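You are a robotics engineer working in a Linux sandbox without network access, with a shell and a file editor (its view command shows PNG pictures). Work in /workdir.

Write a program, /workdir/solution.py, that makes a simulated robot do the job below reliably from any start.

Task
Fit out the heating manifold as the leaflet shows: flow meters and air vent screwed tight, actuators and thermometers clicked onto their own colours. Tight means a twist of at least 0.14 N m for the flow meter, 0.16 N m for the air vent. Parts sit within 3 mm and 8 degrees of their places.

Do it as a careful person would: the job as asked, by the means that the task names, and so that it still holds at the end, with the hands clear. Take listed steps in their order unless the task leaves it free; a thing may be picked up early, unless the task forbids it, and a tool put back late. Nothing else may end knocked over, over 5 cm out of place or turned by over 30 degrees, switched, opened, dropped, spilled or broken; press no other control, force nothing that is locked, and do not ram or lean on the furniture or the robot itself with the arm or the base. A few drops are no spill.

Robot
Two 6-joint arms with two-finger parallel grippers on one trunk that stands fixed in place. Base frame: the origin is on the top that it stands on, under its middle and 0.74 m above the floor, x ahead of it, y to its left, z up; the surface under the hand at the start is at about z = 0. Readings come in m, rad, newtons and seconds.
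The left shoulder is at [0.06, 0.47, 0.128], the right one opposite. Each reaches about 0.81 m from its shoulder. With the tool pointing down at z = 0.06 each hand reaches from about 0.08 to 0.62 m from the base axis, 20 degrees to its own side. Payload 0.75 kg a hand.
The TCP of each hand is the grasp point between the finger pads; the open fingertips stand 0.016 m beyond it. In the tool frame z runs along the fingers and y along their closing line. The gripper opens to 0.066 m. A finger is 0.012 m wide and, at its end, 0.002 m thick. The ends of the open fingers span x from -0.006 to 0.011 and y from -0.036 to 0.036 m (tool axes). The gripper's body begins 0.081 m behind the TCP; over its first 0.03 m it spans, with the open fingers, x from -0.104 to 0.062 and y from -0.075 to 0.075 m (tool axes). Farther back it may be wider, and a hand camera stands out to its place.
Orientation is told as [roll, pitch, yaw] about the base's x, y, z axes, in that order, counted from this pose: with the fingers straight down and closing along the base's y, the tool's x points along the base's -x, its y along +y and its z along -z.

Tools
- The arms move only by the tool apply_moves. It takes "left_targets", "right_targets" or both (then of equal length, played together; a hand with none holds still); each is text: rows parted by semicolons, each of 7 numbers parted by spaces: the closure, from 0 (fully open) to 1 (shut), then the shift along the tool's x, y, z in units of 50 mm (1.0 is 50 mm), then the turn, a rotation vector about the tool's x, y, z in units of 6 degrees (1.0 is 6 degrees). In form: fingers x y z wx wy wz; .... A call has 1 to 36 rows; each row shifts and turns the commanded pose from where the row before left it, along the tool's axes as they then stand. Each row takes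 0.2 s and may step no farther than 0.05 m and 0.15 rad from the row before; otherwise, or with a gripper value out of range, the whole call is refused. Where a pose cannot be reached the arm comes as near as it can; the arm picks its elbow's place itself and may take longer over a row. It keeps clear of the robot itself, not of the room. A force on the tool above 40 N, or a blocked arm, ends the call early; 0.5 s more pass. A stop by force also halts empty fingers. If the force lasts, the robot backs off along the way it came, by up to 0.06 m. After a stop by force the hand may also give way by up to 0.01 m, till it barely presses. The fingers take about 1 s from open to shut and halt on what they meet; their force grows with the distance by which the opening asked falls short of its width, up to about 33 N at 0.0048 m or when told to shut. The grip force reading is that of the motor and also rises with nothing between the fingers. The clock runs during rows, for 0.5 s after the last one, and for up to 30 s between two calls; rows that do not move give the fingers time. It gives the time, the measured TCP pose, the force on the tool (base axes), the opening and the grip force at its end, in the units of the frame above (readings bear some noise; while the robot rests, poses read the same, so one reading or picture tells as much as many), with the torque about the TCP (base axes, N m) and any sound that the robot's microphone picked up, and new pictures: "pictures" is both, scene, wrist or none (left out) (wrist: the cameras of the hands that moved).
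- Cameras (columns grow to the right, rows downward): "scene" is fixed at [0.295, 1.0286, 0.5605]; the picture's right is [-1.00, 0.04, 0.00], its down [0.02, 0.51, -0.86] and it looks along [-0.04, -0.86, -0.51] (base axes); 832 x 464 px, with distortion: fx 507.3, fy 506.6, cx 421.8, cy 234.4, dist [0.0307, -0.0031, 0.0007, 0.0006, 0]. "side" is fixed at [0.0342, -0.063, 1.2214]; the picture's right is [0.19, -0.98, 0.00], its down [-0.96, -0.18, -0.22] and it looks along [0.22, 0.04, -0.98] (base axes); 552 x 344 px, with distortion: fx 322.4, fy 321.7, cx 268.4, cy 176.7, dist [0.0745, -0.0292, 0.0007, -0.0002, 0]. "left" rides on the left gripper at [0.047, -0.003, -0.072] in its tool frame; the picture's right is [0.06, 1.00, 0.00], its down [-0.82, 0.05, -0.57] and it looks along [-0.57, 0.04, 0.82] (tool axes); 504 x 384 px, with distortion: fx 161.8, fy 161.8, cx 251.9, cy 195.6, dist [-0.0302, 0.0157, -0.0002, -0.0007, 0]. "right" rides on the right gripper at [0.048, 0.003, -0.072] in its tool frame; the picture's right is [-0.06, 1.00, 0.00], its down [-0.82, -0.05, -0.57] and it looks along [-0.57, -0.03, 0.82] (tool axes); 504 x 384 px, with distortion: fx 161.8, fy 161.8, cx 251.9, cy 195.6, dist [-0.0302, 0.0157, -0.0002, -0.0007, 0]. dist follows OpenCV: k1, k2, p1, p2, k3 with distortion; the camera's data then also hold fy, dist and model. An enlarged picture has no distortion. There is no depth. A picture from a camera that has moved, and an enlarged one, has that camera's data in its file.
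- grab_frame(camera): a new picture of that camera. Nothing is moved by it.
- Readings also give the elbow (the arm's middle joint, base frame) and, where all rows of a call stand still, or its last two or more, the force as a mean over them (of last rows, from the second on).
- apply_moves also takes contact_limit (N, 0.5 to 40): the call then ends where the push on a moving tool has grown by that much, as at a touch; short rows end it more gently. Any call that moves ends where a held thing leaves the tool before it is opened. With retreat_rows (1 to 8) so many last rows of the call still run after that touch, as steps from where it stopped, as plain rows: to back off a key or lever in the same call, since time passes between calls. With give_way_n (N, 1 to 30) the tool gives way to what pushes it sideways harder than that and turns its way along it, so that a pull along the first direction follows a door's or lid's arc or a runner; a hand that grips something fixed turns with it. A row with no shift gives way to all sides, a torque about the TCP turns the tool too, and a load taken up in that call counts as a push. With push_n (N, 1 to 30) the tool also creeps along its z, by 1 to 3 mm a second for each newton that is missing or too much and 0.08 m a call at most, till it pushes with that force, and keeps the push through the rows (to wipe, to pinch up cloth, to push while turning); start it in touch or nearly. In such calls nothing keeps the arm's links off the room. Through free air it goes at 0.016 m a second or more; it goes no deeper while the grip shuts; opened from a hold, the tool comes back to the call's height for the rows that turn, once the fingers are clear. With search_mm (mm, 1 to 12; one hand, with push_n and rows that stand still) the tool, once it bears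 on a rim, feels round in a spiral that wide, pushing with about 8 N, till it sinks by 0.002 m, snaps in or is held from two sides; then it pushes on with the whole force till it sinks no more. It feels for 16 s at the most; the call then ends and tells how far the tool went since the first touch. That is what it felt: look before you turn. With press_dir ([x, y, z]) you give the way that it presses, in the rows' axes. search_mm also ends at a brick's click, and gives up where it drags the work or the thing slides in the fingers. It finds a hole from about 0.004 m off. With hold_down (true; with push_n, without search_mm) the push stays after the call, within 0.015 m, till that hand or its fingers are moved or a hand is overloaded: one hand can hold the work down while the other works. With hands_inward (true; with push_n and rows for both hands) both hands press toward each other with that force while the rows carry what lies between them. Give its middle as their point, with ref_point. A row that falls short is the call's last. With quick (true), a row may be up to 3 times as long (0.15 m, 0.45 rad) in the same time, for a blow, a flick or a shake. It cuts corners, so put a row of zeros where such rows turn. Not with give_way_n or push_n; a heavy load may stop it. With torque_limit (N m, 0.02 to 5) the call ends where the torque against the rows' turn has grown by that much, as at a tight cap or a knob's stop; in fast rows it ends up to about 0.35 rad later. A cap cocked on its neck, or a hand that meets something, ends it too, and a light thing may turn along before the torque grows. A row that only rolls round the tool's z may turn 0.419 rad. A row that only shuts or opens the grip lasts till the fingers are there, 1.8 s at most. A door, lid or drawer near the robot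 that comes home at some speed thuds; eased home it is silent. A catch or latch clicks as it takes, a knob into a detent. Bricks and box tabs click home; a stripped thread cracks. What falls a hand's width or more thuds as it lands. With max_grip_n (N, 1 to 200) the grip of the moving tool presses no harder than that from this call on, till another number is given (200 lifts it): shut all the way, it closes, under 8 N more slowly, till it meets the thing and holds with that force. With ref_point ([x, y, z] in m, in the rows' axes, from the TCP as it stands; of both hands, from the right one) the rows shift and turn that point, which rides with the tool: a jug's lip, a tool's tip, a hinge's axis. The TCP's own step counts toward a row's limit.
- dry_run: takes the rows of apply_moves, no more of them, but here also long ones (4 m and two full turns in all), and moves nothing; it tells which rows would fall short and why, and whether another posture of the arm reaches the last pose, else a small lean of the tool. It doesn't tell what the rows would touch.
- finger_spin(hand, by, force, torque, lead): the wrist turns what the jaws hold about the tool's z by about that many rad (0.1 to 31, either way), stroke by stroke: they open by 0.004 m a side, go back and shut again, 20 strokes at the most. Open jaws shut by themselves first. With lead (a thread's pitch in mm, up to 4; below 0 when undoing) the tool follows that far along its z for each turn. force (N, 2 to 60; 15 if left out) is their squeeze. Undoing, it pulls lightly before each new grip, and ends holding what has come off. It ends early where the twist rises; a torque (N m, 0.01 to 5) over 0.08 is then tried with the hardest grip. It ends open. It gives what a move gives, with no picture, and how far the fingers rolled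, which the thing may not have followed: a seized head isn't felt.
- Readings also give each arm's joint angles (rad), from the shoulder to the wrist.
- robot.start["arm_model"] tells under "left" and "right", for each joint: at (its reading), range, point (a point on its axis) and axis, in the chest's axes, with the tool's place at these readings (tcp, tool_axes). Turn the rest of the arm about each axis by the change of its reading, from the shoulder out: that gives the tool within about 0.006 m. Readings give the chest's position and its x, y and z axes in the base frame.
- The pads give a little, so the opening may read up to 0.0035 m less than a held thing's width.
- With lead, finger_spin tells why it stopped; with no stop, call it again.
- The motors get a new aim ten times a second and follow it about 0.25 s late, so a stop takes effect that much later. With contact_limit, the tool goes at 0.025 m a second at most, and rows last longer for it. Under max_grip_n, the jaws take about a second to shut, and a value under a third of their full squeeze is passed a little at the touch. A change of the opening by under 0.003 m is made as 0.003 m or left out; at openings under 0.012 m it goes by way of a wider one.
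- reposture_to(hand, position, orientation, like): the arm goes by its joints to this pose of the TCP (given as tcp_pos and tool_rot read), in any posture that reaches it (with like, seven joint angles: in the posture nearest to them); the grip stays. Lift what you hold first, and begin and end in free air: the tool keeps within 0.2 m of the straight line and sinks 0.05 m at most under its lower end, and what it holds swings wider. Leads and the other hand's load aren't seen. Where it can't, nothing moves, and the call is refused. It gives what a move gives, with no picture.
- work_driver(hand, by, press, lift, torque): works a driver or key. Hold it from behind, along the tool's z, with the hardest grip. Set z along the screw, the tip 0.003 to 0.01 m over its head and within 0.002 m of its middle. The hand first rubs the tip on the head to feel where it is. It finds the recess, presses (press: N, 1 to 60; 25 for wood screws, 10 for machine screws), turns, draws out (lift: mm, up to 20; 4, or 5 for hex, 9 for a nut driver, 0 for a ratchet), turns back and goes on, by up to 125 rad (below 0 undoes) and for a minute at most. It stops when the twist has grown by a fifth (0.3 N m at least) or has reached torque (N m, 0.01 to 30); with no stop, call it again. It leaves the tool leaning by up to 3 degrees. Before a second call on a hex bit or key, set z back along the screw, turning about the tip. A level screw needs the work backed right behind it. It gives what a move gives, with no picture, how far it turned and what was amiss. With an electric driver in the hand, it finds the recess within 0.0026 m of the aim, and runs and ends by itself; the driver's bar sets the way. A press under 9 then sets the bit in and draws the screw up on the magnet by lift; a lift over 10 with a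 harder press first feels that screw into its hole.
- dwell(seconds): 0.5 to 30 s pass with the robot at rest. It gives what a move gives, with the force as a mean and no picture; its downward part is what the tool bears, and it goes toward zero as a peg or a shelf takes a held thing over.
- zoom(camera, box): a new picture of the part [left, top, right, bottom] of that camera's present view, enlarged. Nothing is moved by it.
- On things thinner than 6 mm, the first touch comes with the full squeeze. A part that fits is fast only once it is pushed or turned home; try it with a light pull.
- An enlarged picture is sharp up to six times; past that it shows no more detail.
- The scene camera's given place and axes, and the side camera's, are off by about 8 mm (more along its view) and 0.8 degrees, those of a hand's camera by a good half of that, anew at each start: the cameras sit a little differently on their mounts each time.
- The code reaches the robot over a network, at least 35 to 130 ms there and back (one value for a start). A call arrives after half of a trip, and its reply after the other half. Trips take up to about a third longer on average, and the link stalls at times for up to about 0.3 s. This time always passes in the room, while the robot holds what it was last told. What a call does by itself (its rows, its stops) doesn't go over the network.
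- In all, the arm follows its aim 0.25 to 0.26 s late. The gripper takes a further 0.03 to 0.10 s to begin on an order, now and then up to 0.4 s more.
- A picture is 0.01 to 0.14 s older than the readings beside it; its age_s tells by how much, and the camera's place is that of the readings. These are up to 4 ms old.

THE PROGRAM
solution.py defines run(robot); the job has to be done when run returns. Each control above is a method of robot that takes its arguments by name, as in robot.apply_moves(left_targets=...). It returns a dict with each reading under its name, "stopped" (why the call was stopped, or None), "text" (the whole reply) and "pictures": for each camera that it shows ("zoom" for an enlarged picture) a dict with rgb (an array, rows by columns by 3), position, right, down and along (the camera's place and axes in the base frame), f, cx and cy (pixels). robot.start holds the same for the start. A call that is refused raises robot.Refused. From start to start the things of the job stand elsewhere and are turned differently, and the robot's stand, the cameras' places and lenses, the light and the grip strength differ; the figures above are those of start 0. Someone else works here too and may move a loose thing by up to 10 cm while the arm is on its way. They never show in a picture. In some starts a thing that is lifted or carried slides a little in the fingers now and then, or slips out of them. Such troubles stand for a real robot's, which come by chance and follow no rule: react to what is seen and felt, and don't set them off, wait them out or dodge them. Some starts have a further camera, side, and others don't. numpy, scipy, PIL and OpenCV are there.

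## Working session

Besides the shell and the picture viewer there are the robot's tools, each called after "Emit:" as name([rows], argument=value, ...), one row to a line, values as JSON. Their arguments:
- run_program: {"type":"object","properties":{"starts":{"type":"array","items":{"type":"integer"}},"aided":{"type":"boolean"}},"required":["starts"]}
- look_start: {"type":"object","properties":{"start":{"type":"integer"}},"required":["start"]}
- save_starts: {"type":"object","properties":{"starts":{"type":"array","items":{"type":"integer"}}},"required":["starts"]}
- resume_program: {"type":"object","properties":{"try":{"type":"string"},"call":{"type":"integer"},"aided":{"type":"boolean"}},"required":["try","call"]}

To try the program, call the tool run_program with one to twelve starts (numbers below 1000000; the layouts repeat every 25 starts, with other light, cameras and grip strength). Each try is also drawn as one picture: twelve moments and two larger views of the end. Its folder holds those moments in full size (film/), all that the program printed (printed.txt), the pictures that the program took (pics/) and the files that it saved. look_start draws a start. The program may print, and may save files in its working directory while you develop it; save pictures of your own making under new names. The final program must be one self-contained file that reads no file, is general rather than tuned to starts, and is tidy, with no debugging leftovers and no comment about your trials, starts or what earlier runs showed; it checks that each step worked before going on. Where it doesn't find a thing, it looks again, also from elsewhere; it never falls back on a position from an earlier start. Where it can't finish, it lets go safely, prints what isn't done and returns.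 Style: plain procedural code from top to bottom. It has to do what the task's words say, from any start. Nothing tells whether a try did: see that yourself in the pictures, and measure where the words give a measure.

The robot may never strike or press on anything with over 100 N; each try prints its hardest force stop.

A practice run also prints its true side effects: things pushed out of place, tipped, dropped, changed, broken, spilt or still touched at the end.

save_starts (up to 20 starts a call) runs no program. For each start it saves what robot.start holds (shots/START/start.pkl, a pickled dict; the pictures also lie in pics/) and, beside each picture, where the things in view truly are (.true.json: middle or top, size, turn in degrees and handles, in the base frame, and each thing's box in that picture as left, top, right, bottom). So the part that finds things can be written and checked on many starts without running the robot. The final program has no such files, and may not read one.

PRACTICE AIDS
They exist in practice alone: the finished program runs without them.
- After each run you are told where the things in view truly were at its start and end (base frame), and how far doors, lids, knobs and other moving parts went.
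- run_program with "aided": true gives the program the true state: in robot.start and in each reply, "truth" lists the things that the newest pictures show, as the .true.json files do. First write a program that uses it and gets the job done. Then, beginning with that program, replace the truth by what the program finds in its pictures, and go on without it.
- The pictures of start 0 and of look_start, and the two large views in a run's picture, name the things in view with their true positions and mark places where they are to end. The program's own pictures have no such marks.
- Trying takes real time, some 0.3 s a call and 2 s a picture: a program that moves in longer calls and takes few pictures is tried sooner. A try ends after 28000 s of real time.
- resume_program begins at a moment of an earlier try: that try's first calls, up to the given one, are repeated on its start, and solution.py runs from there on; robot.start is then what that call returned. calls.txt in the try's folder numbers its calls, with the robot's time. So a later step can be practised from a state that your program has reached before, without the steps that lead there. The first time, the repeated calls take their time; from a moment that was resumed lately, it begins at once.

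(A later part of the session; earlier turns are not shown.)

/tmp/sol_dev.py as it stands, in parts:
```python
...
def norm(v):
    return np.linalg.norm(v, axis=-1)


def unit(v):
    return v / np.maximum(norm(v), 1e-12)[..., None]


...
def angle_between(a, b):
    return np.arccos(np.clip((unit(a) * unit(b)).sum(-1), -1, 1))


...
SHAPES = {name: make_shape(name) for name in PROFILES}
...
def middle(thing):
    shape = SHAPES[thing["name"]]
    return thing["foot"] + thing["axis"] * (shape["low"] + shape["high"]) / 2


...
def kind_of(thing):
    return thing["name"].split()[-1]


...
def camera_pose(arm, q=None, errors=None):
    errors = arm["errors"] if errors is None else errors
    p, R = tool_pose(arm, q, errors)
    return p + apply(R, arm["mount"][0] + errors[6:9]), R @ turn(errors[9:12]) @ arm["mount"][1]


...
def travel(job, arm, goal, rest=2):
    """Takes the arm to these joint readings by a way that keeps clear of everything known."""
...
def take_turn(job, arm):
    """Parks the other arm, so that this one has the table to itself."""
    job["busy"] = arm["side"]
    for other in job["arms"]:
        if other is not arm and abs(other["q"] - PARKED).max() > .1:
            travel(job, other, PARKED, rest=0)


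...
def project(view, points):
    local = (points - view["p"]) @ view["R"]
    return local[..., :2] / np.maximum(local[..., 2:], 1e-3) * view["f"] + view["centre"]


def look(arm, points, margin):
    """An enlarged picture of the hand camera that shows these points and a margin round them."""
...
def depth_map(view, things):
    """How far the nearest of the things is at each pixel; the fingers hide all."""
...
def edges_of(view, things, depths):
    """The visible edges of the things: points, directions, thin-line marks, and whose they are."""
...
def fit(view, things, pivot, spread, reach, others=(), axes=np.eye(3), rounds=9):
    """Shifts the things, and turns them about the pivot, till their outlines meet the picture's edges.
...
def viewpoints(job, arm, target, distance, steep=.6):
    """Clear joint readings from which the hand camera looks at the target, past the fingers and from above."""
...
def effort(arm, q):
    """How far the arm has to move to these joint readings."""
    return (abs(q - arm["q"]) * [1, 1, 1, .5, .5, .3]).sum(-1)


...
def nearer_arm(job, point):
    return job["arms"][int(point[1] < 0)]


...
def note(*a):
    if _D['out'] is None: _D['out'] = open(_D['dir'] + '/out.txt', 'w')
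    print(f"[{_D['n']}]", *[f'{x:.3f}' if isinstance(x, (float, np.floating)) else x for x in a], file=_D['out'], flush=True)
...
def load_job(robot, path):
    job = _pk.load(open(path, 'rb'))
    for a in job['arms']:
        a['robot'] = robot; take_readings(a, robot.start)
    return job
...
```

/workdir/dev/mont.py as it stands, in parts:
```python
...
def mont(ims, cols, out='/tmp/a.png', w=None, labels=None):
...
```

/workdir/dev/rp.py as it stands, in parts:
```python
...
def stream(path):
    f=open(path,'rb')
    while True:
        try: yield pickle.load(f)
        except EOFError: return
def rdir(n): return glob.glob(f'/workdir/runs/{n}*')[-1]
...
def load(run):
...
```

```bash
cd /workdir; cat src/g_plan.py src/h_handle.py dev/x2.py dev/x3.py dev/spy.py dev/rp.py dev/build.py rx
```

```text
# ---------------------------------------------------------------- choosing grasps

PICK_RISE = .055
SPARE_GAP = .014


def make_grasps(name):
    """The ways in which the part can lie between the fingers, each as the part in tool axes."""
    grasps = []
    for width, height, merit in HOLDS[name.split()[-1]]:
        width, height = width / 1000, height / 1000
        fingers = finger_points(width, np.linspace(.0155, -.05, 14)).reshape(-1, 3)
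        for depth, angle in zip(*grid([.011, .005, -.001], np.radians(np.arange(-142.5, 143, 7.5)))):
            axis = np.array([np.sin(angle), 0, -np.cos(angle)])
            grasp = solid(name, [.002, 0, depth] - axis * height, axis)
            wider = [body for body in drums_of([grasp]) if body["half"][0] > width / 2 + .002]
            if all(distance_to(body, fingers).min() > .002 for body in wider):
                grasps.append(dict(grasp, width=width, R=np.column_stack([np.cross([0, 1, 0], axis), [0, 1, 0], axis]),
                                   merit=merit - 30 * max(depth - .005, 0) - .25 * min(abs(angle), 1.6)))
    return grasps


GRASPS = {name: make_grasps(name) for name in KIT}


def pose_for(held, goal, R):
    """The tool's pose, with axes near R, that brings what it holds to the goal."""
    axis = R @ held["axis"]
    R = turn(unit(np.cross(axis, goal["axis"])) * angle_between(axis, goal["axis"])) @ R
    return goal["foot"] - R @ held["foot"], R


def ways_to_hold(arm, part, rise, bodies, grasps, wanted=None):
    """For each grasp the best joint readings to hold the part as it lies, with room above; scores from 0 to 2, or below 0."""
    index, azimuth = grid(np.arange(len(grasps)) if wanted is None else np.flatnonzero(wanted), np.arange(24) * np.pi / 12)
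    R = frame_of(part["axis"]) @ about(2, azimuth) @ back(np.array([grasp["R"] for grasp in grasps]))[index]
    index, R = index[R[:, 2, 2] < -.4], R[R[:, 2, 2] < -.4]
    p = part["foot"] - apply(R, np.array([grasp["foot"] for grasp in grasps])[index])
    q = np.array([joints_for(arm, p + UP * rise * share, R) for share in (0, .4, 1)])
    margin = joint_margin(q).min(0)
    room = np.where(margin > .02, .02, -1)
    widths = np.array([grasp["width"] for grasp in grasps])[index]
    for width in set(widths):
        for level in q:
            some = (widths == width) & (room > .004)
            if some.any():
                room[some] = np.minimum(room[some], clearance(arm, level[some], hand_balls(width + SPARE_GAP), bodies, .02))
    scores = np.where(room > .004, np.sqrt(np.clip((room - .004) / .012, 0, 1)) + np.sqrt(np.clip(margin / .25, 0, 1)), -1)
    best, joints = np.full(len(grasps), -1.), np.zeros((len(grasps), 6))
    for k in np.argsort(scores - .04 * abs(np.nan_to_num(q[0][:, [3, 5]])).sum(1)):
        if scores[k] > 0:
            best[index[k]], joints[index[k]] = scores[k], q[0, k]
    return best, joints


def ways_to_pick(job, arm, part, wanted=None, but=None):
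    return ways_to_hold(arm, part, PICK_RISE, obstacles(job, [but or part]), GRASPS[part["name"]], wanted)


def bodies_round(job, goal):
    """The obstacles near a place on the manifold. The fingers may come close to what the part is set on."""
    return [dict(body, slack=.004 * (norm((body["centre"] - goal["foot"])[:2]) < .006)) for body in obstacles(job)]


def ways_to_mount(job, arm, goal, grasps, wanted=None):
    return ways_to_hold(arm, goal, MOUNTS[kind_of(goal)]["travel"] + .02, bodies_round(job, goal), grasps, wanted)


def best_pair(name, first, second):
    """The best grasp that suits two places: its score, the grasp, and the joint readings at both."""
    worth = np.minimum(first[0], second[0]) + .3 * (first[0] + second[0]) + [grasp["merit"] for grasp in GRASPS[name]]
    k = np.where((first[0] > 0) & (second[0] > 0), worth, -9).argmax()
    return (worth[k] if min(first[0][k], second[0][k]) > 0 else -9), GRASPS[name][k], first[1][k], second[1][k]


def staging_places(job, part, giver, taker):
    """Free places on the table where the part could be laid down between two grasps, the likeliest first."""
    spots = SEARCH_SPOTS[(SEARCH_SPOTS[:, 0] > .07) & (abs(SEARCH_SPOTS[:, 1]) < .5)]
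    room = np.min([distance_to(body, spots) for body in obstacles(job, [part])], 0) - SHAPES[part["name"]]["high"] / 2
    reach = np.max([abs(norm(spots - SHOULDERS[arm["side"]]) - .38) for arm in (giver, taker)], 0)
    worth = np.where(room > .02, np.minimum(room, .06) - .5 * reach - .03 * norm(spots - middle(part)), -9)
    lean = np.radians(RESTS[kind_of(part)][0])
    for _ in range(5):
        spot = spots[worth.argmax()]
        if worth.max() < -8:
            return
        worth[norm(spots - spot) < .06] = -9
        homeward = SHOULDERS[taker["side"]] - spot
        for swing in (0, .6, -.6, 1.2, -1.2) if lean else (0,):
            yield resting(part["name"], lean, np.arctan2(homeward[1], homeward[0]) + swing, spot)


def plan_carry(job, goal):
    """Chooses a loose part, an arm and a grasp to bring it to the goal, or else to a better place on the table."""
    name, plans = goal["name"], []
    mounts = [ways_to_mount(job, arm, goal, GRASPS[name]) for arm in job["arms"]]
    picks = [(part, arm, mount, ways_to_pick(job, arm, part)) for part in loose_parts(job, name) for arm, mount in zip(job["arms"], mounts)]
    for part, arm, mount, pick in picks:
        worth, *way = best_pair(name, pick, mount)
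        plans.append((worth - .4 * part.get("failures", 0), arm, part, goal, *way))
    note("plan", name, np.array([plan[0] for plan in plans]), "mount", np.array([m[0].max() for m in mounts]), "pick", np.array([p[3][0].max() for p in picks]))  #dbg
    for part, giver, _, pick in sorted(picks, key=lambda entry: -entry[3][0].max())[:3]:
        for taker, mount in sorted(zip(job["arms"], mounts), key=lambda entry: -entry[1][0].max()):
            for place in staging_places(job, part, giver, taker) if min(pick[0].max(), mount[0].max()) > 0 else ():
                if max(plan[0] for plan in plans) > 1.3:
                    break
                worth, *way = best_pair(name, pick, ways_to_pick(job, giver, place, pick[0] > 0, part))
                if worth > 0:
                    onward = best_pair(name, ways_to_pick(job, taker, place, mount[0] > 0, part), mount)[0]
                    plans.append((min(worth + .5, onward) - .7, giver, part, place, *way))
    worth, *plan = max(plans, key=lambda plan: plan[0])
    if worth < -5:
        raise Trouble(f"no grasp brings a {name} to its place")
    note("   ->", worth, plan[0]["side"], middle(plan[1]) * 1000, "staging" if plan[2] is not goal else "direct", plan[3]["width"], plan[3]["foot"] * 1000, np.degrees(np.arctan2(plan[3]["axis"][0], -plan[3]["axis"][2])))  #dbg
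    return plan


# ---------------------------------------------------------------- picking and laying down

def settle(arm, held, goal, tolerance, tries=3, sideways=False):
    """Brings the foot of what the tool holds to the goal, correcting for what the joints' friction leaves."""
    p, R = pose_for(held, goal, tool_pose(arm)[1])
    for _ in range(tries):
        reply = slide(arm, p, R, rest=1, pace=.5)
        miss = moved(held, *tool_pose(arm))["foot"] - goal["foot"]
        note("  settle", miss * 1000)  #dbg
        if reply["stopped"] or norm(miss[:2] if sideways else miss) < tolerance:
            break
    return reply


def raised(thing, height):
    return dict(thing, foot=thing["foot"] + UP * height)


def pick(job, arm, part, grasp, q):
    """Looks at the part once more from just above, grips it and lifts it."""
    planned, (p, R) = dict(part), tool_pose(arm, q)
    take_turn(job, arm)
    arm["closure"] = closure_for(grasp["width"] + SPARE_GAP)
    travel(job, arm, joints_for(arm, p + UP * PICK_RISE, R))
    part["trust"] = 0
    note_parts(job, look(arm, middle(part), .075), middle(part), .12, part)
    if not part["trust"] or norm(middle(part) - middle(planned)) > .008 or angle_between(part["axis"], planned["axis"]) > .2:
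        raise Trouble("the part is not where it was")
    settle(arm, grasp, raised(part, .022), .002, 1)
    if settle(arm, grasp, part, .0015, 2)["stopped"]:
        slide(arm, p + UP * PICK_RISE, R)
        raise Trouble("the fingers met something")
    set_fingers(arm, 0)
    held = seen_from(part, *tool_pose(arm))
    note("  gripped", arm["gap"] * 1000, arm["reply"][arm["side"] + "_gripper_force"], held["foot"] * 1000, held["axis"], grasp["foot"] * 1000)  #dbg
    arm["held"] = dict(solid(part["name"], held["foot"] * [1, 0, 1], unit(held["axis"] * [1, 0, 1])), width=grasp["width"])
    forget(job, part)
    slide(arm, p + UP * PICK_RISE, R, pace=.5, rest=1)
    check_grip(arm)


def check_grip(arm):
    if not -.006 < arm["gap"] - arm["held"]["width"] < .004:
        raise Trouble("the part is not in the fingers as it should be")


def measure_held(job, arm, view):
    """Finds how the part lies in the fingers."""
    p, R = tool_pose(arm)
    pad, best = p + R @ [.002, 0, .006], None
    for slip, swing in [(0, 0)] + sorted(zip(*grid([0, .006, -.006, .012, -.012], [0, .2, -.2, .45, -.45])), key=lambda s: abs(s[0]) * 40 + abs(s[1]))[1:]:
        held, spin = moved(arm["held"], p, R), turn(R[:, 1] * swing)
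        found = dict(things=[moved(held, pad - spin @ pad + held["axis"] * slip, spin)])
        for reach in (.002, .0007):
            found = fit(view, found["things"], pad, [.003, .001, .003, .03, .1, .03], reach, axes=R, rounds=6)
        best = max(best or found, found, key=lambda found: found["quality"])
        if best["quality"] > .6:
            break
    held = seen_from(best["things"][0], p, R)
    note("  held", best["quality"], best["points"], (held["foot"] - arm["held"]["foot"]) * 1000, np.degrees(np.cross(arm["held"]["axis"], held["axis"])), "sd", np.sqrt(np.diag(np.linalg.inv(best["information"] + np.eye(6)))) * 1000)  #dbg
    if best["quality"] > .35:
        arm["held"] = held


def fixtures(job):
    """The ports and all that is mounted on them."""
    return ports_at(*job["manifold"]) + [part for part in job["parts"] if part.get("port")]


def sight_goal(job, arm, view, goal):
    """Where the goal lies for this arm in this posture, going by the ports and parts round it."""
    near = [thing for thing in fixtures(job) if norm((thing["foot"] - goal["foot"])[:2]) < .13]
    others = [moved(arm["held"], *tool_pose(arm))] if arm["held"] else []
    found = fit(view, near, goal["foot"], [.002] * 3 + [.004] * 3, .002, others)
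    note("  goal", found["quality"], found["points"], found["motion"] * 1000, "sd", np.sqrt(np.diag(np.linalg.inv(found["information"] + np.eye(6))))[:3] * 1000); show(view, found["things"] + others, "goal")  #dbg
    return dict(goal, foot=goal["foot"] + found["motion"][:3]) if found["quality"] > .45 else goal


def hover(job, arm, goal, q):
    """Carries the part to just over its place, measures both, and returns the place as it is seen from there."""
    entry = MOUNTS[kind_of(goal)]["travel"]
    travel(job, arm, joints_for(arm, *pose_for(arm["held"], raised(goal, entry + .02), tool_pose(arm, q)[1])))
    check_grip(arm)
    view = look(arm, np.vstack([hull_of(moved(arm["held"], *tool_pose(arm))), hull_of(raised(goal, entry / 2))]), .012)
    measure_held(job, arm, view)
    return sight_goal(job, arm, view, goal)


def prepare(robot):
    job = dict(arms=[make_arm(robot, side) for side in SHOULDERS], manifold=None, parts=[], wood=np.array([.23, .38, 5.1]),
               leaflet=leaflet_body(np.array([.42, 0, 0]), 0, .45), surveyed=False)
    for arm in job['arms']:
        calibrate_on_manifold(job, arm)
    note(job['manifold'][0] * 1000, [a['errors'] * 1000 for a in job['arms']])
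    find_leaflet(job)
    survey(job, KIT)
    job['surveyed'] = True
    note('parts', len(job['parts']))
    save_job(job, 'ready')
    return job
def run(robot):
    job = prepare(robot)
    ports = ports_at(*job['manifold'])
    goal = solid('flow meter', ports[3]['foot'] + UP * MOUNTS['meter']['level'])
    arm, part, place, grasp, q0, q1 = plan_carry(job, goal)
    pick(job, arm, part, grasp, q0)
    if place is goal:
        goal = hover(job, arm, goal, q1)
        job['goal'] = goal; save_job(job, 'hover')
def run(robot):
    job = load_job(robot, '/workdir/runs/013_start5/job_hover.pkl'); arm = job['arms'][0]; goal = job['goal']
    R = tool_pose(arm)[1]; state(arm, goal, 'start')
    for dx, dy in ((0, 0), (.0015, 0), (0, .0015), (-.002, -.001)):
        g = dict(goal, foot=goal['foot'] + [dx, dy, 0])
        for h in (.024, .019):
            slide(arm, *pose_for(arm['held'], raised(g, h), R), pace=.15, rest=2); state(arm, goal, f'h{h}')
        send(arm, np.zeros((2, 6)), push_n=8, search_mm=3, press_dir=list(map(float, -UP @ tool_pose(arm)[1]))); state(arm, goal, 'searched')
        v = peek(arm, goal['foot'] + UP * .03, 'in', [moved(arm['held'], *tool_pose(arm))])
        send(arm, np.zeros((2, 6))); state(arm, goal, 'rest')
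        arm['aim'] = arm['q']
        p, R1 = tool_pose(arm); slide(arm, p + UP * .03, R1, pace=.3); state(arm, goal, 'out')
        v = peek(arm, goal['foot'] + UP * .035, 'out', [moved(arm['held'], *tool_pose(arm))]); measure_held(job, arm, v); sight_goal(job, arm, v, goal)


# ======== dev harness (not in the final file)
import pickle as _pk, time as _tm, os as _os
np.set_printoptions(precision=2, suppress=True, linewidth=220)
_D = dict(n=0, t0=_tm.time(), out=None, shown=0, views=0, dir='.')
def note(*a):
    if _D['out'] is None: _D['out'] = open(_D['dir'] + '/out.txt', 'w')
    print(f"[{_D['n']}]", *[f'{x:.3f}' if isinstance(x, (float, np.floating)) else x for x in a], file=_D['out'], flush=True)
def show(view, things, tag, others=()):
    img = cv2.resize(view['rgb'][..., ::-1], None, fx=2, fy=2, interpolation=cv2.INTER_CUBIC)
    for c in cv2.findContours(view['masked'], cv2.RETR_LIST, cv2.CHAIN_APPROX_SIMPLE)[0]: cv2.polylines(img, [c * 2], True, (255, 0, 255), 1)
    for u in project(view, edges_of(view, things, depth_map(view, list(things) + list(others)))[0]): cv2.circle(img, tuple(np.round(((u + .5) * 2 - .5) * 8).astype(int)), 8, (0, 255, 0), -1, cv2.LINE_AA, 3)
    _os.makedirs(_D['dir'] + '/dbg', exist_ok=True); cv2.imwrite(f"{_D['dir']}/dbg/{_D['n']:04d}_{_D['shown'] % 100:02d}{tag.replace(' ', '_')}.jpg", img); _D['shown'] += 1
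def keep_view(arm, view):
    view['n'] = _D['n']
    with open(_D['dir'] + '/views.pkl', 'ab') as f: _pk.dump(dict({k: v for k, v in view.items() if k not in ('rgb', 'lab', 'masked')}, side=arm['side'], gap=arm['gap'], errors=arm['errors'], held=arm['held']), f)
def save_job(job, name):
    j = dict(job, arms=[{k: v for k, v in a.items() if k not in ('robot', 'reply')} for a in job['arms']]); j.pop('robot', None)
    _pk.dump(j, open(f"{_D['dir']}/job_{name}.pkl", 'wb')); note('saved', name)
def load_job(robot, path):
    job = _pk.load(open(path, 'rb'))
    for a in job['arms']:
        a['robot'] = robot; take_readings(a, robot.start)
    return job
class Spy:
    def __init__(s, robot):
        s.r = robot; s.start = robot.start; s.Refused = robot.Refused; s.f = open('calls.pkl', 'wb'); _pk.dump(('start', {}, robot.start), s.f); s.f.flush()
    def __getattr__(s, name):
        def call(**k):
            r = getattr(s.r, name)(**k); _D['n'] += 1; _D['truth'] = r.get('truth', _D.get('truth'))
            d = dict(r, pictures={c: dict(p, rgb=cv2.imencode('.png', p['rgb'], [16, 1])[1]) for c, p in r.get('pictures', {}).items()})
            _pk.dump((name, k, d), s.f); s.f.flush()
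            extra = [l for l in r.get('text','').split('\n') if not l.startswith(('left_', 'right_', 'time_s', 'chest', 'left joints', 'right joints')) and l.strip()]
            if name != 'zoom' and (extra or r.get('stopped')): note('   >', name, {a: b for a, b in k.items() if 'targets' not in a}, ' | '.join(extra)[:400])
            return r
        return call
_run = run
def run(robot):
    try: _run(Spy(robot) if type(robot).__name__ != 'Replay' else robot)
    finally: note('real s', _tm.time() - _D['t0'], 'cpu', _tm.process_time())
def state(arm, goal=None, tag=''):
    r = arm['reply']; s = arm['side']; p, R = tool_pose(arm); pa = tool_pose(arm, arm['aim'])[0]
    f = moved(arm['held'], p, R) if arm['held'] else None
    note(tag, 'foot-goal' if f else 'tcp-goal', ((f['foot'] if f else p) - goal['foot']) * 1000, 'tilt', np.degrees((f['axis'] if f else -R[:, 2])[:2]), 'aim-tcp', (pa - p) * 1000, 'F', np.array(r.get(s + '_mean force', r[s + '_contact_force'])), 'M', np.array(r[s + '_moment']), 'gap', arm['gap'] * 1000, 't', r['time_s'])
def peek(arm, point, tag, things=(), margin=.04):
    v = look(arm, np.array(point), margin); show(v, list(things), tag); return v
def scene_peek(robot, point, tag, half=45):
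    c = robot.grab_frame(camera='scene')['pictures']['scene'] if 'scene' not in _D else _D['scene']; _D['scene'] = c
    d = np.array(point) - c['position']; u = np.array([d @ c['right'], d @ c['down']]) / (d @ c['along']) * c['f'] + [c['cx'], c['cy']]
    im = robot.zoom(camera='scene', box=[int(u[0] - half * 1.8), int(u[1] - half), int(u[0] + half * 1.8), int(u[1] + half)])['pictures']['zoom']['rgb']
    _os.makedirs('dbg', exist_ok=True); cv2.imwrite(f"dbg/{_D['n']:04d}_scene_{tag}.jpg", im[..., ::-1])
import sys, glob, pickle; sys.path[:0]=['/workdir/dev']
from mont import mont
_t=''.join(open(f).read() for f in sorted(glob.glob('/workdir/src/*.py')))
if 'def run(' not in _t: _t+='\ndef run(robot): pass\n'
open('/tmp/sol_dev.py','w').write(_t+open('/workdir/dev/spy.py').read())
exec(compile(open('/tmp/sol_dev.py').read(),'/tmp/sol_dev.py','exec'))
_D['dir']='/tmp/rp'; _os.makedirs('/tmp/rp',exist_ok=True); D=_D
def stream(path):
    f=open(path,'rb')
    while True:
        try: yield pickle.load(f)
        except EOFError: return
def rdir(n): return glob.glob(f'/workdir/runs/{n}*')[-1]
def dec(p): return dict(p,rgb=cv2.imdecode(p['rgb'],1)) if p['rgb'].ndim<3 else p
def load(run):
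    run=rdir(run); calls=list(stream(run+'/calls.pkl')); views={v['n']:v for v in stream(run+'/views.pkl')}
    class R0: start=calls[0][2]
    def view(n,errors=None):
        v=views[n]; arm=make_arm(R0,v['side']) if 'pictures' in R0.start and v['side'] in R0.start['pictures'] else dict(v['arm'])
        arm.update(q=v['q'],gap=v['gap'],errors=v['errors'] if errors is None else errors[v['side']],held=v['held'])
        class R1:
            def zoom(**k): return dict(pictures=dict(zoom=dec(calls[n][2]['pictures']['zoom'])))
        arm['robot']=R1; D['n']=n; return arm,look(arm,np.zeros(3),.1)
    return calls,views,view
class Replay:
    """feeds logged replies to the program, whatever it asks"""
    def __init__(s,run): s.calls=list(stream(rdir(run)+'/calls.pkl')); s.start=s.calls[0][2]; s.Refused=ValueError; D['n']=0
    def __getattr__(s,name):
        def call(**k):
            D['n']+=1; nm,kk,r=s.calls[D['n']]; assert nm==name,(D['n'],nm,name)
            return dict(r,pictures={c:dec(p) for c,p in r['pictures'].items()})
        return call
def keep_view(arm,view): view['n']=D['n']
def dbg(pattern,cols=3,w=600,run=None):
    fs=sorted(sum([glob.glob((rdir(run) if run else '/tmp/rp')+'/dbg/'+p) for p in pattern.split()],[])); mont(fs,cols,w=w,labels=[f.split('/')[-1][:-4] for f in fs])
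import time, os
def dataset(r):
    calls,views,view=load(r); job=pickle.load(open(rdir(r)+'/job_cal2.pkl','rb')); err={a['side']:a['errors'] for a in job['arms']}
    ns=[int(l.split()[-1]) for l in open(rdir(r)+'/out.txt') if 'survey' in l]
    job['furniture']=[]
    return job,calls,lambda n: view(n,err),ns,views
def ortho(view,o,u,v,w,h,res=.001):
    a,b=np.meshgrid(np.arange(w)*res,np.arange(h)*res); P=np.array(o)+a[...,None]*np.array(u)+b[...,None]*np.array(v)
    px=np.float32(project(view,P)); return cv2.remap(view['rgb'][...,::-1].copy(),px[...,0],px[...,1],cv2.INTER_CUBIC)
SETS=['011_start6']+['012_start%d'%k for k in (1,2,3,5,7)]
"""build.py [final | experiment file]: joins src/*.py into solution.py"""
import sys, glob
text=''.join(open(f).read() for f in sorted(glob.glob('/workdir/src/*.py')))
if sys.argv[1:]==['final']:
    text=''.join(l for l in text.splitlines(True) if '#dbg' not in l).rstrip()+'\n'
else:
    for f in sys.argv[1:]: text+='\n'+open(f).read()
    text+=open('/workdir/dev/spy.py').read()
open('/workdir/solution.py','w').write(text)
#!/bin/sh
# runs a script inside the replay namespace
PYTHONPATH=/workdir/dev:$PYTHONPATH exec python3 -c "
import sys
exec(open('/workdir/dev/rp.py').read())
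sys.argv=sys.argv[1:]
exec(compile(open(sys.argv[0]).read(),sys.argv[0],'exec'))" "$@"
```

```bash
cd /workdir; ls shots | head -30; ls shots/0 shots/0/pics; python3 - <<'E'
import json,glob
f=sorted(glob.glob('shots/0/pics/*side*.true.json'))[0]
d=json.load(open(f))
print(json.dumps(d)[:3000])
E
```

```text
0
1
10
11
12
2
3
4
5
6
7
8
9
shots/0:
pics
start.pkl

shots/0/pics:
000_left.json
000_left.png
000_left.true.json
000_right.json
000_right.png
000_right.true.json
000_scene.json
000_scene.png
000_scene.true.json
000_side.json
000_side.png
000_side.true.json
{"time_s": 0.0, "things": [{"name": "locking collar", "centre": [0.122, 0.311, 0.007], "size": [0.028, 0.028, 0.013], "yaw": -149.0, "tilt": 0, "foot_top_z": [0.0, 0.013], "box": [173, 201, 181, 208]}, {"name": "locking collar", "centre": [0.475, 0.118, 0.007], "size": [0.028, 0.028, 0.013], "yaw": -172.0, "tilt": 0, "foot_top_z": [0.0, 0.013], "box": [243, 124, 250, 132]}, {"name": "locking collar", "centre": [0.494, 0.55, 0.007], "size": [0.028, 0.028, 0.013], "yaw": -152.0, "tilt": 0, "foot_top_z": [0.0, 0.013]}, {"name": "locking collar", "centre": [0.22, 0.45, 0.007], "size": [0.028, 0.028, 0.013], "yaw": 14.0, "tilt": 0, "foot_top_z": [0.0, 0.013], "box": [143, 169, 152, 177]}, {"name": "valve insert", "centre": [0.135, -0.265, 0.016], "size": [0.019, 0.019, 0.032], "yaw": 3.0, "tilt": 0, "foot_top_z": [0.0, 0.032], "box": [326, 227, 331, 232]}, {"name": "valve insert", "centre": [0.497, -0.056, 0.016], "size": [0.019, 0.019, 0.032], "yaw": -119.0, "tilt": 0, "foot_top_z": [0.0, 0.032], "box": [288, 126, 293, 133]}, {"name": "valve insert", "centre": [0.194, -0.067, 0.016], "size": [0.019, 0.019, 0.032], "yaw": -173.0, "tilt": 0, "foot_top_z": [0.0, 0.032], "box": [276, 202, 281, 207]}, {"name": "valve insert",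 "centre": [0.432, -0.18, 0.016], "size": [0.019, 0.019, 0.032], "yaw": -145.0, "tilt": 0, "foot_top_z": [0.0, 0.032], "box": [316, 148, 321, 153]}, {"name": "yellow actuator", "centre": [0.113, -0.005, 0.02], "size": [0.039, 0.039, 0.055], "yaw": 128.0, "tilt": 90, "foot_top_z": [0.0, 0.039], "box": [250, 214, 267, 230]}, {"name": "blue actuator", "centre": [0.478, -0.117, 0.02], "size": [0.039, 0.039, 0.055], "yaw": 9.0, "tilt": 90, "foot_top_z": [0.0, 0.039], "box": [299, 128, 309, 145]}, {"name": "green actuator", "centre": [0.358, -0.339, 0.02], "size": [0.039, 0.039, 0.055], "yaw": 65.0, "tilt": 90, "foot_top_z": [0.0, 0.039], "box": [349, 169, 366, 184]}, {"name": "orange actuator", "centre": [0.567, -0.249, 0.02], "size": [0.039, 0.039, 0.055], "yaw": -172.0, "tilt": 90, "foot_top_z": [0.0, 0.039], "box": [336, 113, 346, 129]}, {"name": "flow meter", "centre": [0.589, 0.471, 0.011], "size": [0.025, 0.025, 0.069], "yaw": 133.0, "tilt": 98, "foot_top_z": [-0.008, 0.03], "box": [158, 82, 175, 90]}, {"name": "flow meter", "centre": [0.517, 0.45, 0.011], "size": [0.025, 0.025, 0.069], "yaw": -41.0, "tilt": 98, "foot_top_z": [-0.009, 0.031], "box": [164, 95, 171, 110]}, {"name": "flow meter", "centre": [0.453, 0.344, 0.011], "size": [0.025, 0.025, 0.069], "yaw": -109.0, "tilt": 98, "foot_top_z": [-0.008, 0.03], "box": [180, 119, 198, 127]}, {"name": "flow meter", "centre": [0.453, 0.397, 0.011], "size": [0.025, 0.025, 0.069], "yaw": 38.0, "tilt": 98, "foot_top_z": [-0.008, 0.03], "box": [170, 112, 182, 127]}]}
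```

```bash
cd /workdir; cat dev/refine.py; cat dev/mont.py; ls runs
```

```text
import sys; sys.path.insert(0,'/workdir/dev')
from v0 import *; from mont import mont
def refine(text,par,fixed,obs,rounds=12,start=.0012):
    names=[k for k in par if k not in fixed]; par=dict(par); par0=dict(par)
    def build(p): return make_shape(*eval(text,{},p))
    for it in range(rounds):
        sh=build(par); n=len(names)
        D=[]
        for k in names:
            p=dict(par); p[k]+=.01; s2=build(p); D.append((np.vstack([s2['rz'],s2['lines']])-np.vstack([sh['rz'],sh['lines']]))/.01)
        D=np.array(D); nv=len(sh['rz'])
        A=np.eye(n)/1.5**2; b=np.array([par0[k]-par[k] for k in names])/1.5**2; qs=[]
        for o in obs:
            v,R,t=o; body=[(sh,np.zeros(3))]
            R,t,q,_=fit([v],body,R,t,(.03,.1),max(.0004,start*.8**it),3); o[1:]=R,t; qs.append(q)
            P,T,K,B=contour(v,body,R,t,4); px=v['f']/np.linalg.norm(t-v['pos']); sigma=max(1.5,start*.8**it*px)
            uv,nn,e,w,ins=find_edges(v,P,T,K,sigma); G=jac(v,P,nn); X=(P-t)@R
            rad=np.column_stack([X[:,:2]/np.linalg.norm(X[:,:2],axis=1)[:,None],0*X[:,0]])@R.T
            i0=np.where(K<0,nv-1-K,K%100); i1=np.where(K>=100,(i0+1)%nv,i0)
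            Dm=(D[:,i0]+D[:,i1])/2
            Js=(Dm[...,0]*(G*rad).sum(1)+Dm[...,1]*(G@R[:,2])).T
            Jp=np.hstack([G,np.cross(P-t,G)]); ww=w/(1+(e/(.6*sigma))**2)/sigma**2
            App=Jp.T@(Jp*ww[:,None])+np.diag([1e3]*3+[100]*3); Aps=Jp.T@(Js*ww[:,None]); Z=np.linalg.solve(App,Aps).T
            A+=Js.T@(Js*ww[:,None])-Z@Aps; b+=Js.T@(e*ww)-Z@(Jp.T@(e*ww))
        x=np.linalg.solve(A,b)
        for k,d in zip(names,x): par[k]+=d
    sd=np.sqrt(np.diag(np.linalg.inv(A)))
    print(' '.join(f'{k}={par[k]:.2f}'+('?' if s>.3 else '') for k,s in zip(names,sd)),'q',np.round(qs,2)[:12])
    return build(par),par
def crop(v,sh,R,t):
    img=draw(v,[(sh,np.zeros(3))],R,t); c=project(v,t+R[:,2]*sh['high']/2)*2; d=(t+R[:,2]*sh['high']/2-v['pos'])@v['R'][:,2]; w=int(np.hypot(sh['high']/2,sh['radius'])*v['f']/d*2.2)
    return cv2.getRectSubPix(img,(2*w,2*w),tuple(c))
DEF=dict(
meter=("[(0,0,'brass'),(rc,0,'brass'),(rs,zc,'brass'),(rs,o0,'black'),(ro,o0+.2,'black'),(ro,o1-.2,'black'),(rs,o1,'brass'),(rs,n0,'brass'),(rn-.8,n0,'brass'),(rn,n0+.8,'brass'),(rn,n1-.8,'brass'),(rn-.8,n1,'brass'),(rt,n1,'glass'),(rt,zt,'glass'),(rt*.7,H-1.5,'glass'),(rt*.35,H,'glass'),(0,H,'')],[(rl,l0),(rl,l1),(rl,l2),(rl,l3)]",
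 dict(rc=4.5,rs=6.3,zc=2,o0=10,o1=12.3,ro=6.8,n0=14,rn=12.4,n1=28,rt=7.2,zt=64,H=69,rl=7.3,l0=42,l1=48,l2=54,l3=60),['H','n0']),
vent=("[(0,0,'brass'),(rc,0,'brass'),(rs,zc,'brass'),(rs,z1,'brass'),(r1,z1,'brass'),(r1,z2,'brass'),(r2,z2,'brass'),(rb,z3,'brass'),(rb,z4,'brass'),(rl,z4,'brass'),(rl,z5,'brass'),(rk,z5,'black'),(rk,H-.7,'black'),(rk-.7,H,'black'),(0,H,'')],[]",
 dict(rc=3.3,rs=4.7,zc=2,z1=14,r1=8,z2=18.5,r2=11.5,rb=15,z3=22.5,z4=54,rl=15.8,z5=59,rk=4.5,H=66),['rb','z5']),
actuator=("[(ri,0,'white'),(r,0,'white'),(r,b0,'band'),(r,b1,'white'),(r,z1,'white'),(r1,z2,'white'),(rk,z2,'band'),(rk,H,'band'),(0,H,''),(0,30,'inner'),(ri,30,'inner')],[(r+.05,l0)]",
 dict(ri=15.5,r=19.5,b0=38,b1=46,z1=48.5,r1=16,z2=53,rk=11.5,H=55,l0=34),['H']),
dial=("[(0,0,'steel'),(rc,0,'steel'),(rs,1.5,'steel'),(rs,z1,'band'),(r-1,z1,'band'),(r,z1+1,'band'),(r,H-1.5,'band'),(r-1.2,H,'band'),(rw,H,'white'),(0,H,'')],[]",
 dict(rc=3,rs=4,z1=15,r=19,H=29,rw=16.3),['r']),
collar=("[(ri,0,'red'),(r,0,'red'),(r,H,'red'),(ri,H,'red')],[]",dict(ri=7.6,r=13.8,H=13),['r']),
insert=("[(0,0,'brass'),(rc,0,'brass'),(rs,1.5,'brass'),(rs,a0,'black'),(ro,a0+.2,'black'),(ro,a1-.2,'black'),(rs,a1,'brass'),(rs,b0,'black'),(ro,b0+.2,'black'),(ro,b1-.2,'black'),(rs,b1,'brass'),(rs,z1,'steel'),(r,z1,'steel'),(r,z2-.7,'top'),(r-.7,z2,'top'),(rp,z2,'steel'),(rp,H,'steel'),(0,H,'')],[]",
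 dict(rc=5,rs=6.3,a0=3.5,a1=6,b0=8.5,b1=11,ro=6.7,z1=14,r=9.5,z2=26,rp=1.6,H=32),['r','z2']),
)
if __name__=='__main__':
    res=pickle.load(open('/tmp/res.pkl','rb')); obs={k:[] for k in DEF}
    for name,run,i,R,t in res:
        if i!=33: obs[name].append([load(run,i),R,t])
    import json
    def old(n):
        p=json.load(open(f'runs/005_start0/pics/{n:03d}_zoom.json')); p['rgb']=cv2.imread(f'runs/005_start0/pics/{n:03d}_zoom.png')[...,::-1].copy(); return make_view(p)
    def stand(v,b,H):
        r=ray(v,b); return [v,np.eye(3),v['pos']+r*(H-v['pos'][2])/r[2]-UP*H]
    def lie(v,a,b,H,za,zb):
        ra,rb=ray(v,a),ray(v,b); A=v['pos']+ra*(za-v['pos'][2])/ra[2]; B=v['pos']+rb*(zb-v['pos'][2])/rb[2]; s=H/np.linalg.norm(B-A)
        return [v,frame_of(unit(B-A)),v['pos']+(A-v['pos'])*s]
    obs['insert']+=[stand(old(20),(301,277),.032),stand(old(6),(408,198),.032),stand(old(5),(343,288),.032),stand(old(45),(417,44),.032)]
    obs['collar']+=[stand(old(3),(383,83),.013),stand(load('runs/007_start4',4),(596,56),.013),stand(load('runs/007_start4',9),(256,242),.013)]
    obs['dial']+=[stand(old(3),(387,281),.029),stand(old(1),(526,329),.029)]
    obs['meter']+=[lie(old(1),(534,237),(291,241),.069,.015,.005),lie(old(4),(490,66),(247,70),.069,.015,.005)]
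    obs['vent']+=[lie(old(2),(440,291),(205,357),.066,.014,.016)]
    obs['actuator']+=[lie(old(52),(165,308),(164,400),.055,.0195,.0195),lie(old(5),(474,243),(342,253),.055,.0195,.0195)]
    out=[]
    for k,(text,par,fixed) in DEF.items():
        for o in obs[k]: o[1:]=fit([o[0]],[(make_shape(*eval(text,{},par)),np.zeros(3))],o[1],o[2],(.03,.05),.002,12)[:2]
        print(k,end=' '); sh,par=refine(text,par,fixed,obs[k])
        out+=[crop(o[0],sh,o[1],o[2]) for o in (obs[k][:3] if k in('meter','vent','insert') else obs[k][-1:])]
    mont(out,4,w=400)
import sys, cv2, numpy as np
def mont(ims, cols, out='/tmp/a.png', w=None, labels=None):
    ims=[cv2.imread(i) if isinstance(i,str) else i for i in ims]
    w=w or ims[0].shape[1]
    ims=[cv2.resize(i,(w,int(round(i.shape[0]*w/i.shape[1]))),interpolation=cv2.INTER_AREA) for i in ims]
    h=max(i.shape[0] for i in ims)
    ims=[np.vstack([i,np.zeros((h-i.shape[0],w,3),np.uint8)]) for i in ims]
    if labels:
        for i,l in zip(ims,labels): cv2.putText(i,l,(3,13),0,.45,(0,0,0),3); cv2.putText(i,l,(3,13),0,.45,(0,255,255),1)
    while len(ims)%cols: ims.append(np.zeros_like(ims[0]))
    cv2.imwrite(out,np.vstack([np.hstack(ims[r:r+cols]) for r in range(0,len(ims),cols)]))
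if __name__=='__main__':
    cols=int(sys.argv[1]); w=int(sys.argv[2]); fs=sys.argv[3:]
    mont(fs,cols,w=w,labels=[f.split('/')[-1][:-4] for f in fs])
002_start0
003_start0
004_start0
005_start0
006_start0
006_start4
006_start9
007_start4
008_start4
009_start6
010_start6
011_start6
012_start1
012_start2
012_start3
012_start5
012_start7
013_start1
013_start5
014_start5
015_start5
```

```bash
cd /workdir; cat > dev/x4.py <<'E'
def run(robot):
    import glob
    tag = 5 if abs(robot.start['time_s'] - T5) < 8 else 1
    job = load_job(robot, f'/workdir/runs/013_start{tag}/job_ready.pkl')
    out = []
    for kind in ('meter', 'collar', 'vent', 'insert', 'actuator', 'thermometer'):
        cands = [p for p in job['parts'] if kind_of(p) == kind]
        def free(p):
            a = nearer_arm(job, middle(p)); return len(viewpoints(job, a, middle(p), .11, 1.2))
        part = max(cands, key=free); arm = nearer_arm(job, middle(part)); take_turn(job, arm)
        tried = []
        for d in (.125, .125, .125, .125, .125, .125, .14, .14, .14, .22, .22, .22, .3):
            q = viewpoints(job, arm, middle(part), d, 1.15)
            if not len(q): continue
            eyes = camera_pose(arm, q)[0]
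            merit = (np.min([angle_between(eyes - middle(part), e - middle(part)) for e in tried], 0) if tried else -eyes[:, 2]) - .06 * effort(arm, q)
            k = merit.argmax(); tried.append(eyes[k])
            try: travel(job, arm, q[k])
            except Trouble as t: note('trouble', t); continue
            v = look(arm, middle(part), .042)
            out.append((v['n'], dict(part)))
            note(kind, d)
    _pk.dump(out, open('orbit.pkl', 'wb'))
E
grep -n "saved" runs/013_start5/out.txt runs/013_start1/out.txt; sed -n '83,86p' runs/013_start5/calls.txt | cut -c1-100;  sed -n '87,90p' runs/013_start1/calls.txt | cut -c1-100
```

```text
runs/013_start5/out.txt:105:[84] saved ready
runs/013_start5/out.txt:116:[93] saved hover
runs/013_start1/out.txt:116:[88] saved ready
runs/013_start1/out.txt:127:[98] saved hover
83 195.2 s apply_moves
84 195.2 s zoom
85 200.7 s apply_moves
86 203.2 s apply_moves
87 198.0 s apply_moves
88 198.1 s zoom
89 204.3 s apply_moves
90 210.3 s apply_moves
```

```bash
cd /workdir; sed -i "s/tag = 5 if abs(robot.start\['time_s'\] - T5) < 8 else 1/tag = 5 if robot.start['time_s'] < 196.6 else 1/" dev/x4.py; python3 dev/build.py dev/x4.py
```

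```text
(no output)
```

Emit:
resume_program(try="013_start5", call=84)

```text
start 5: the program ran to its end; ended at 565 s after 168 calls; force stops 0; side effects: none; picture: runs/016_start5/film.png
truly, at the start (base frame, m): locking collar middle [0.507, 0.343, 0.007], turned -106.0 degrees; locking collar middle [0.365, 0.3, 0.007], turned 45.0 degrees; locking collar middle [0.438, 0.353, 0.007], turned -34.0 degrees; locking collar middle [0.409, 0.172, 0.007], turned -94.0 degrees; valve insert middle [0.326, -0.393, 0.016], turned -171.0 degrees; valve insert middle [0.067, -0.202, 0.016], turned 124.0 degrees; valve insert middle [0.239, -0.231, 0.016], turned 106.0 degrees; valve insert middle [0.482, -0.29, 0.016], turned -5.0 degrees; yellow actuator middle [0.026, -0.307, 0.02], turned 81.0 degrees; blue actuator middle [0.33, -0.323, 0.02], turned -11.0 degrees; green actuator middle [0.198, -0.556, 0.02], turned -80.0 degrees; orange actuator middle [0.342, -0.234, 0.02], turned 96.0 degrees; flow meter middle [0.286, 0.498, 0.011], turned -170.0 degrees; flow meter middle [0.034, 0.218, 0.011], turned 160.0 degrees; flow meter middle [0.315, 0.304, 0.011], turned -25.0 degrees; flow meter middle [0.376, 0.524, 0.011], turned -23.0 degrees
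truly, at the end (base frame, m): locking collar middle [0.507, 0.343, 0.007], turned -106.0 degrees; locking collar middle [0.365, 0.3, 0.007], turned 45.0 degrees; locking collar middle [0.438, 0.353, 0.007], turned -34.0 degrees; locking collar middle [0.409, 0.172, 0.007], turned -94.0 degrees; valve insert middle [0.326, -0.393, 0.016], turned -171.0 degrees; valve insert middle [0.067, -0.202, 0.016], turned 124.0 degrees; valve insert middle [0.239, -0.231, 0.016], turned 106.0 degrees; valve insert middle [0.482, -0.29, 0.016], turned -5.0 degrees; yellow actuator middle [0.026, -0.307, 0.02], turned 81.0 degrees; blue actuator middle [0.33, -0.323, 0.02], turned -11.0 degrees; green actuator middle [0.198, -0.556, 0.02], turned -80.0 degrees; orange actuator middle [0.342, -0.234, 0.02], turned 96.0 degrees; flow meter middle [0.286, 0.498, 0.011], turned -170.0 degrees; flow meter middle [0.034, 0.218, 0.011], turned 160.0 degrees; flow meter middle [0.315, 0.304, 0.011], turned -25.0 degrees; flow meter middle [0.376, 0.524, 0.011], turned -23.0 degrees
```

Emit:
resume_program(try="013_start1", call=88)

```text
start 1: the program ran to its end; ended at 586 s after 168 calls; force stops 0; side effects: none; picture: runs/017_start1/film.png
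truly, at the start (base frame, m): locking collar middle [0.113, -0.011, 0.007], turned -47.0 degrees; locking collar middle [0.248, 0.38, 0.007], turned -59.0 degrees; locking collar middle [0.561, 0.086, 0.007], turned 111.0 degrees; locking collar middle [0.441, 0.152, 0.007], turned -56.0 degrees; valve insert middle [0.422, -0.602, 0.016], turned 123.0 degrees; valve insert middle [0.217, -0.495, 0.016], turned -175.0 degrees; valve insert middle [0.286, -0.297, 0.016], turned -100.0 degrees; valve insert middle [0.453, -0.252, 0.016], turned -148.0 degrees; yellow actuator middle [0.396, -0.401, 0.02], turned 170.0 degrees; blue actuator middle [0.167, -0.266, 0.02], turned 19.0 degrees; green actuator middle [0.257, -0.648, 0.02], turned -115.0 degrees; orange actuator middle [0.492, -0.417, 0.02], turned 144.0 degrees; flow meter middle [0.485, 0.336, 0.011], turned 106.0 degrees; flow meter middle [0.175, 0.16, 0.011], turned -128.0 degrees; flow meter middle [0.147, 0.256, 0.011], turned -151.0 degrees; flow meter middle [0.477, 0.052, 0.011], turned -36.0 degrees
truly, at the end (base frame, m): locking collar middle [0.113, -0.011, 0.007], turned -47.0 degrees; locking collar middle [0.248, 0.38, 0.007], turned -59.0 degrees; locking collar middle [0.561, 0.086, 0.007], turned 111.0 degrees; locking collar middle [0.441, 0.152, 0.007], turned -56.0 degrees; valve insert middle [0.422, -0.602, 0.016], turned 123.0 degrees; valve insert middle [0.217, -0.495, 0.016], turned -175.0 degrees; valve insert middle [0.286, -0.297, 0.016], turned -100.0 degrees; valve insert middle [0.453, -0.252, 0.016], turned -148.0 degrees; yellow actuator middle [0.396, -0.401, 0.02], turned 170.0 degrees; blue actuator middle [0.167, -0.266, 0.02], turned 19.0 degrees; green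 actuator middle [0.257, -0.648, 0.02], turned -115.0 degrees; orange actuator middle [0.492, -0.417, 0.02], turned 144.0 degrees; flow meter middle [0.485, 0.336, 0.011], turned 106.0 degrees; flow meter middle [0.175, 0.16, 0.011], turned -128.0 degrees; flow meter middle [0.147, 0.256, 0.011], turned -151.0 degrees; flow meter middle [0.477, 0.052, 0.011], turned -36.0 degrees
```

```bash
cd /workdir; cat > dev/t_orbit.py <<'E'
def orbit_data():
    data={}
    for r in ('016_start5','017_start1'):
        calls=list(stream(rdir(r)+'/calls.pkl')); views={v['n']:v for v in stream(rdir(r)+'/views.pkl')}
        job=pickle.load(open('/workdir/runs/013_start%s/job_ready.pkl'%r[-1],'rb')); arms={a['side']:a for a in job['arms']}
        for n,part in pickle.load(open(rdir(r)+'/orbit.pkl','rb')):
            v=views[n]; arm=dict(arms[v['side']],q=v['q'],gap=v['gap'])
            class R1:
                def zoom(**k): return dict(pictures=dict(zoom=dec(calls[n][2]['pictures']['zoom'])))
            arm['robot']=R1; D['n']=n; view=look(arm,np.zeros(3),.1); view['side']=v['side']
            data.setdefault(kind_of(part),{}).setdefault(r,[]).append((view,part))
    return data
def crop(view,part,draw=True,size=400):
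    sh=SHAPES[part['name']]; c=project(view,middle(part)); d=(middle(part)-view['p'])@view['R'][:,2]; w=np.hypot(sh['high']/2,sh['radius'])*view['f']/d*1.15
    s=size/2/w; M=np.array([[s,0,size/2-s*c[0]],[0,s,size/2-s*c[1]]]); img=cv2.warpAffine(view['rgb'][...,::-1].copy(),M,(size,size),flags=cv2.INTER_CUBIC)
    if draw:
        for u in project(view,edges_of(view,[part],depth_map(view,[]))[0]): cv2.circle(img,tuple(np.round((u*s+M[:,2])*8).astype(int)),8,(0,255,0),-1,cv2.LINE_AA,3)
    return img
if sys.argv[0].endswith('t_orbit.py'):
    data=orbit_data(); kind=sys.argv[1]; ims=[]
    for r,obs in data[kind].items():
        for k,(view,part) in enumerate(obs):
            for reach in (.003,.001): f=fit(view,[part],middle(part),[.01]*3+[.1]*3,reach); p0=part; part=f['things'][0]
            d=middle(part)-middle(obs[k][1]); ray=unit(middle(part)-view['p'])
            print(k,round(f['quality'],2),'along',round(d@ray*1000,1),'of',round(norm(middle(part)-view['p'])*1000),end=' | ')
            if k in eval(sys.argv[2]): ims.append(crop(view,part,False,500))
        print()
    mont(ims,3,w=500)
E
./rx dev/t_orbit.py meter "(1,3,5)"
```

```text
0 0.67 along -4.2 of 106 | 1 0.75 along -4.2 of 106 | 2 0.69 along -4.1 of 108 | 3 0.67 along -4.7 of 106 | 4 0.73 along -4.3 of 104 | 5 0.69 along -4.8 of 102 | 6 0.71 along -4.1 of 114 | 7 0.71 along -4.6 of 118 | 8 0.71 along -4.9 of 119 | 9 0.74 along -7.2 of 198 | 10 0.71 along -7.4 of 196 | 11 0.67 along -8.2 of 200 | 12 0.73 along -10.4 of 274 | 
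0 0.71 along -3.6 of 117 | 1 0.76 along -3.9 of 119 | 2 0.7 along -3.5 of 116 | 3 0.79 along -4.5 of 116 | 4 0.74 along -4.0 of 116 | 5 0.49 along -3.8 of 118 | 6 0.71 along -6.1 of 133 | 7 0.72 along -4.9 of 132 | 8 0.8 along -4.7 of 133 | 9 0.77 along -6.4 of 207 | 10 0.73 along -7.0 of 214 | 11 0.76 along -7.3 of 202 | 12 0.75 along -10.8 of 288 | 
```

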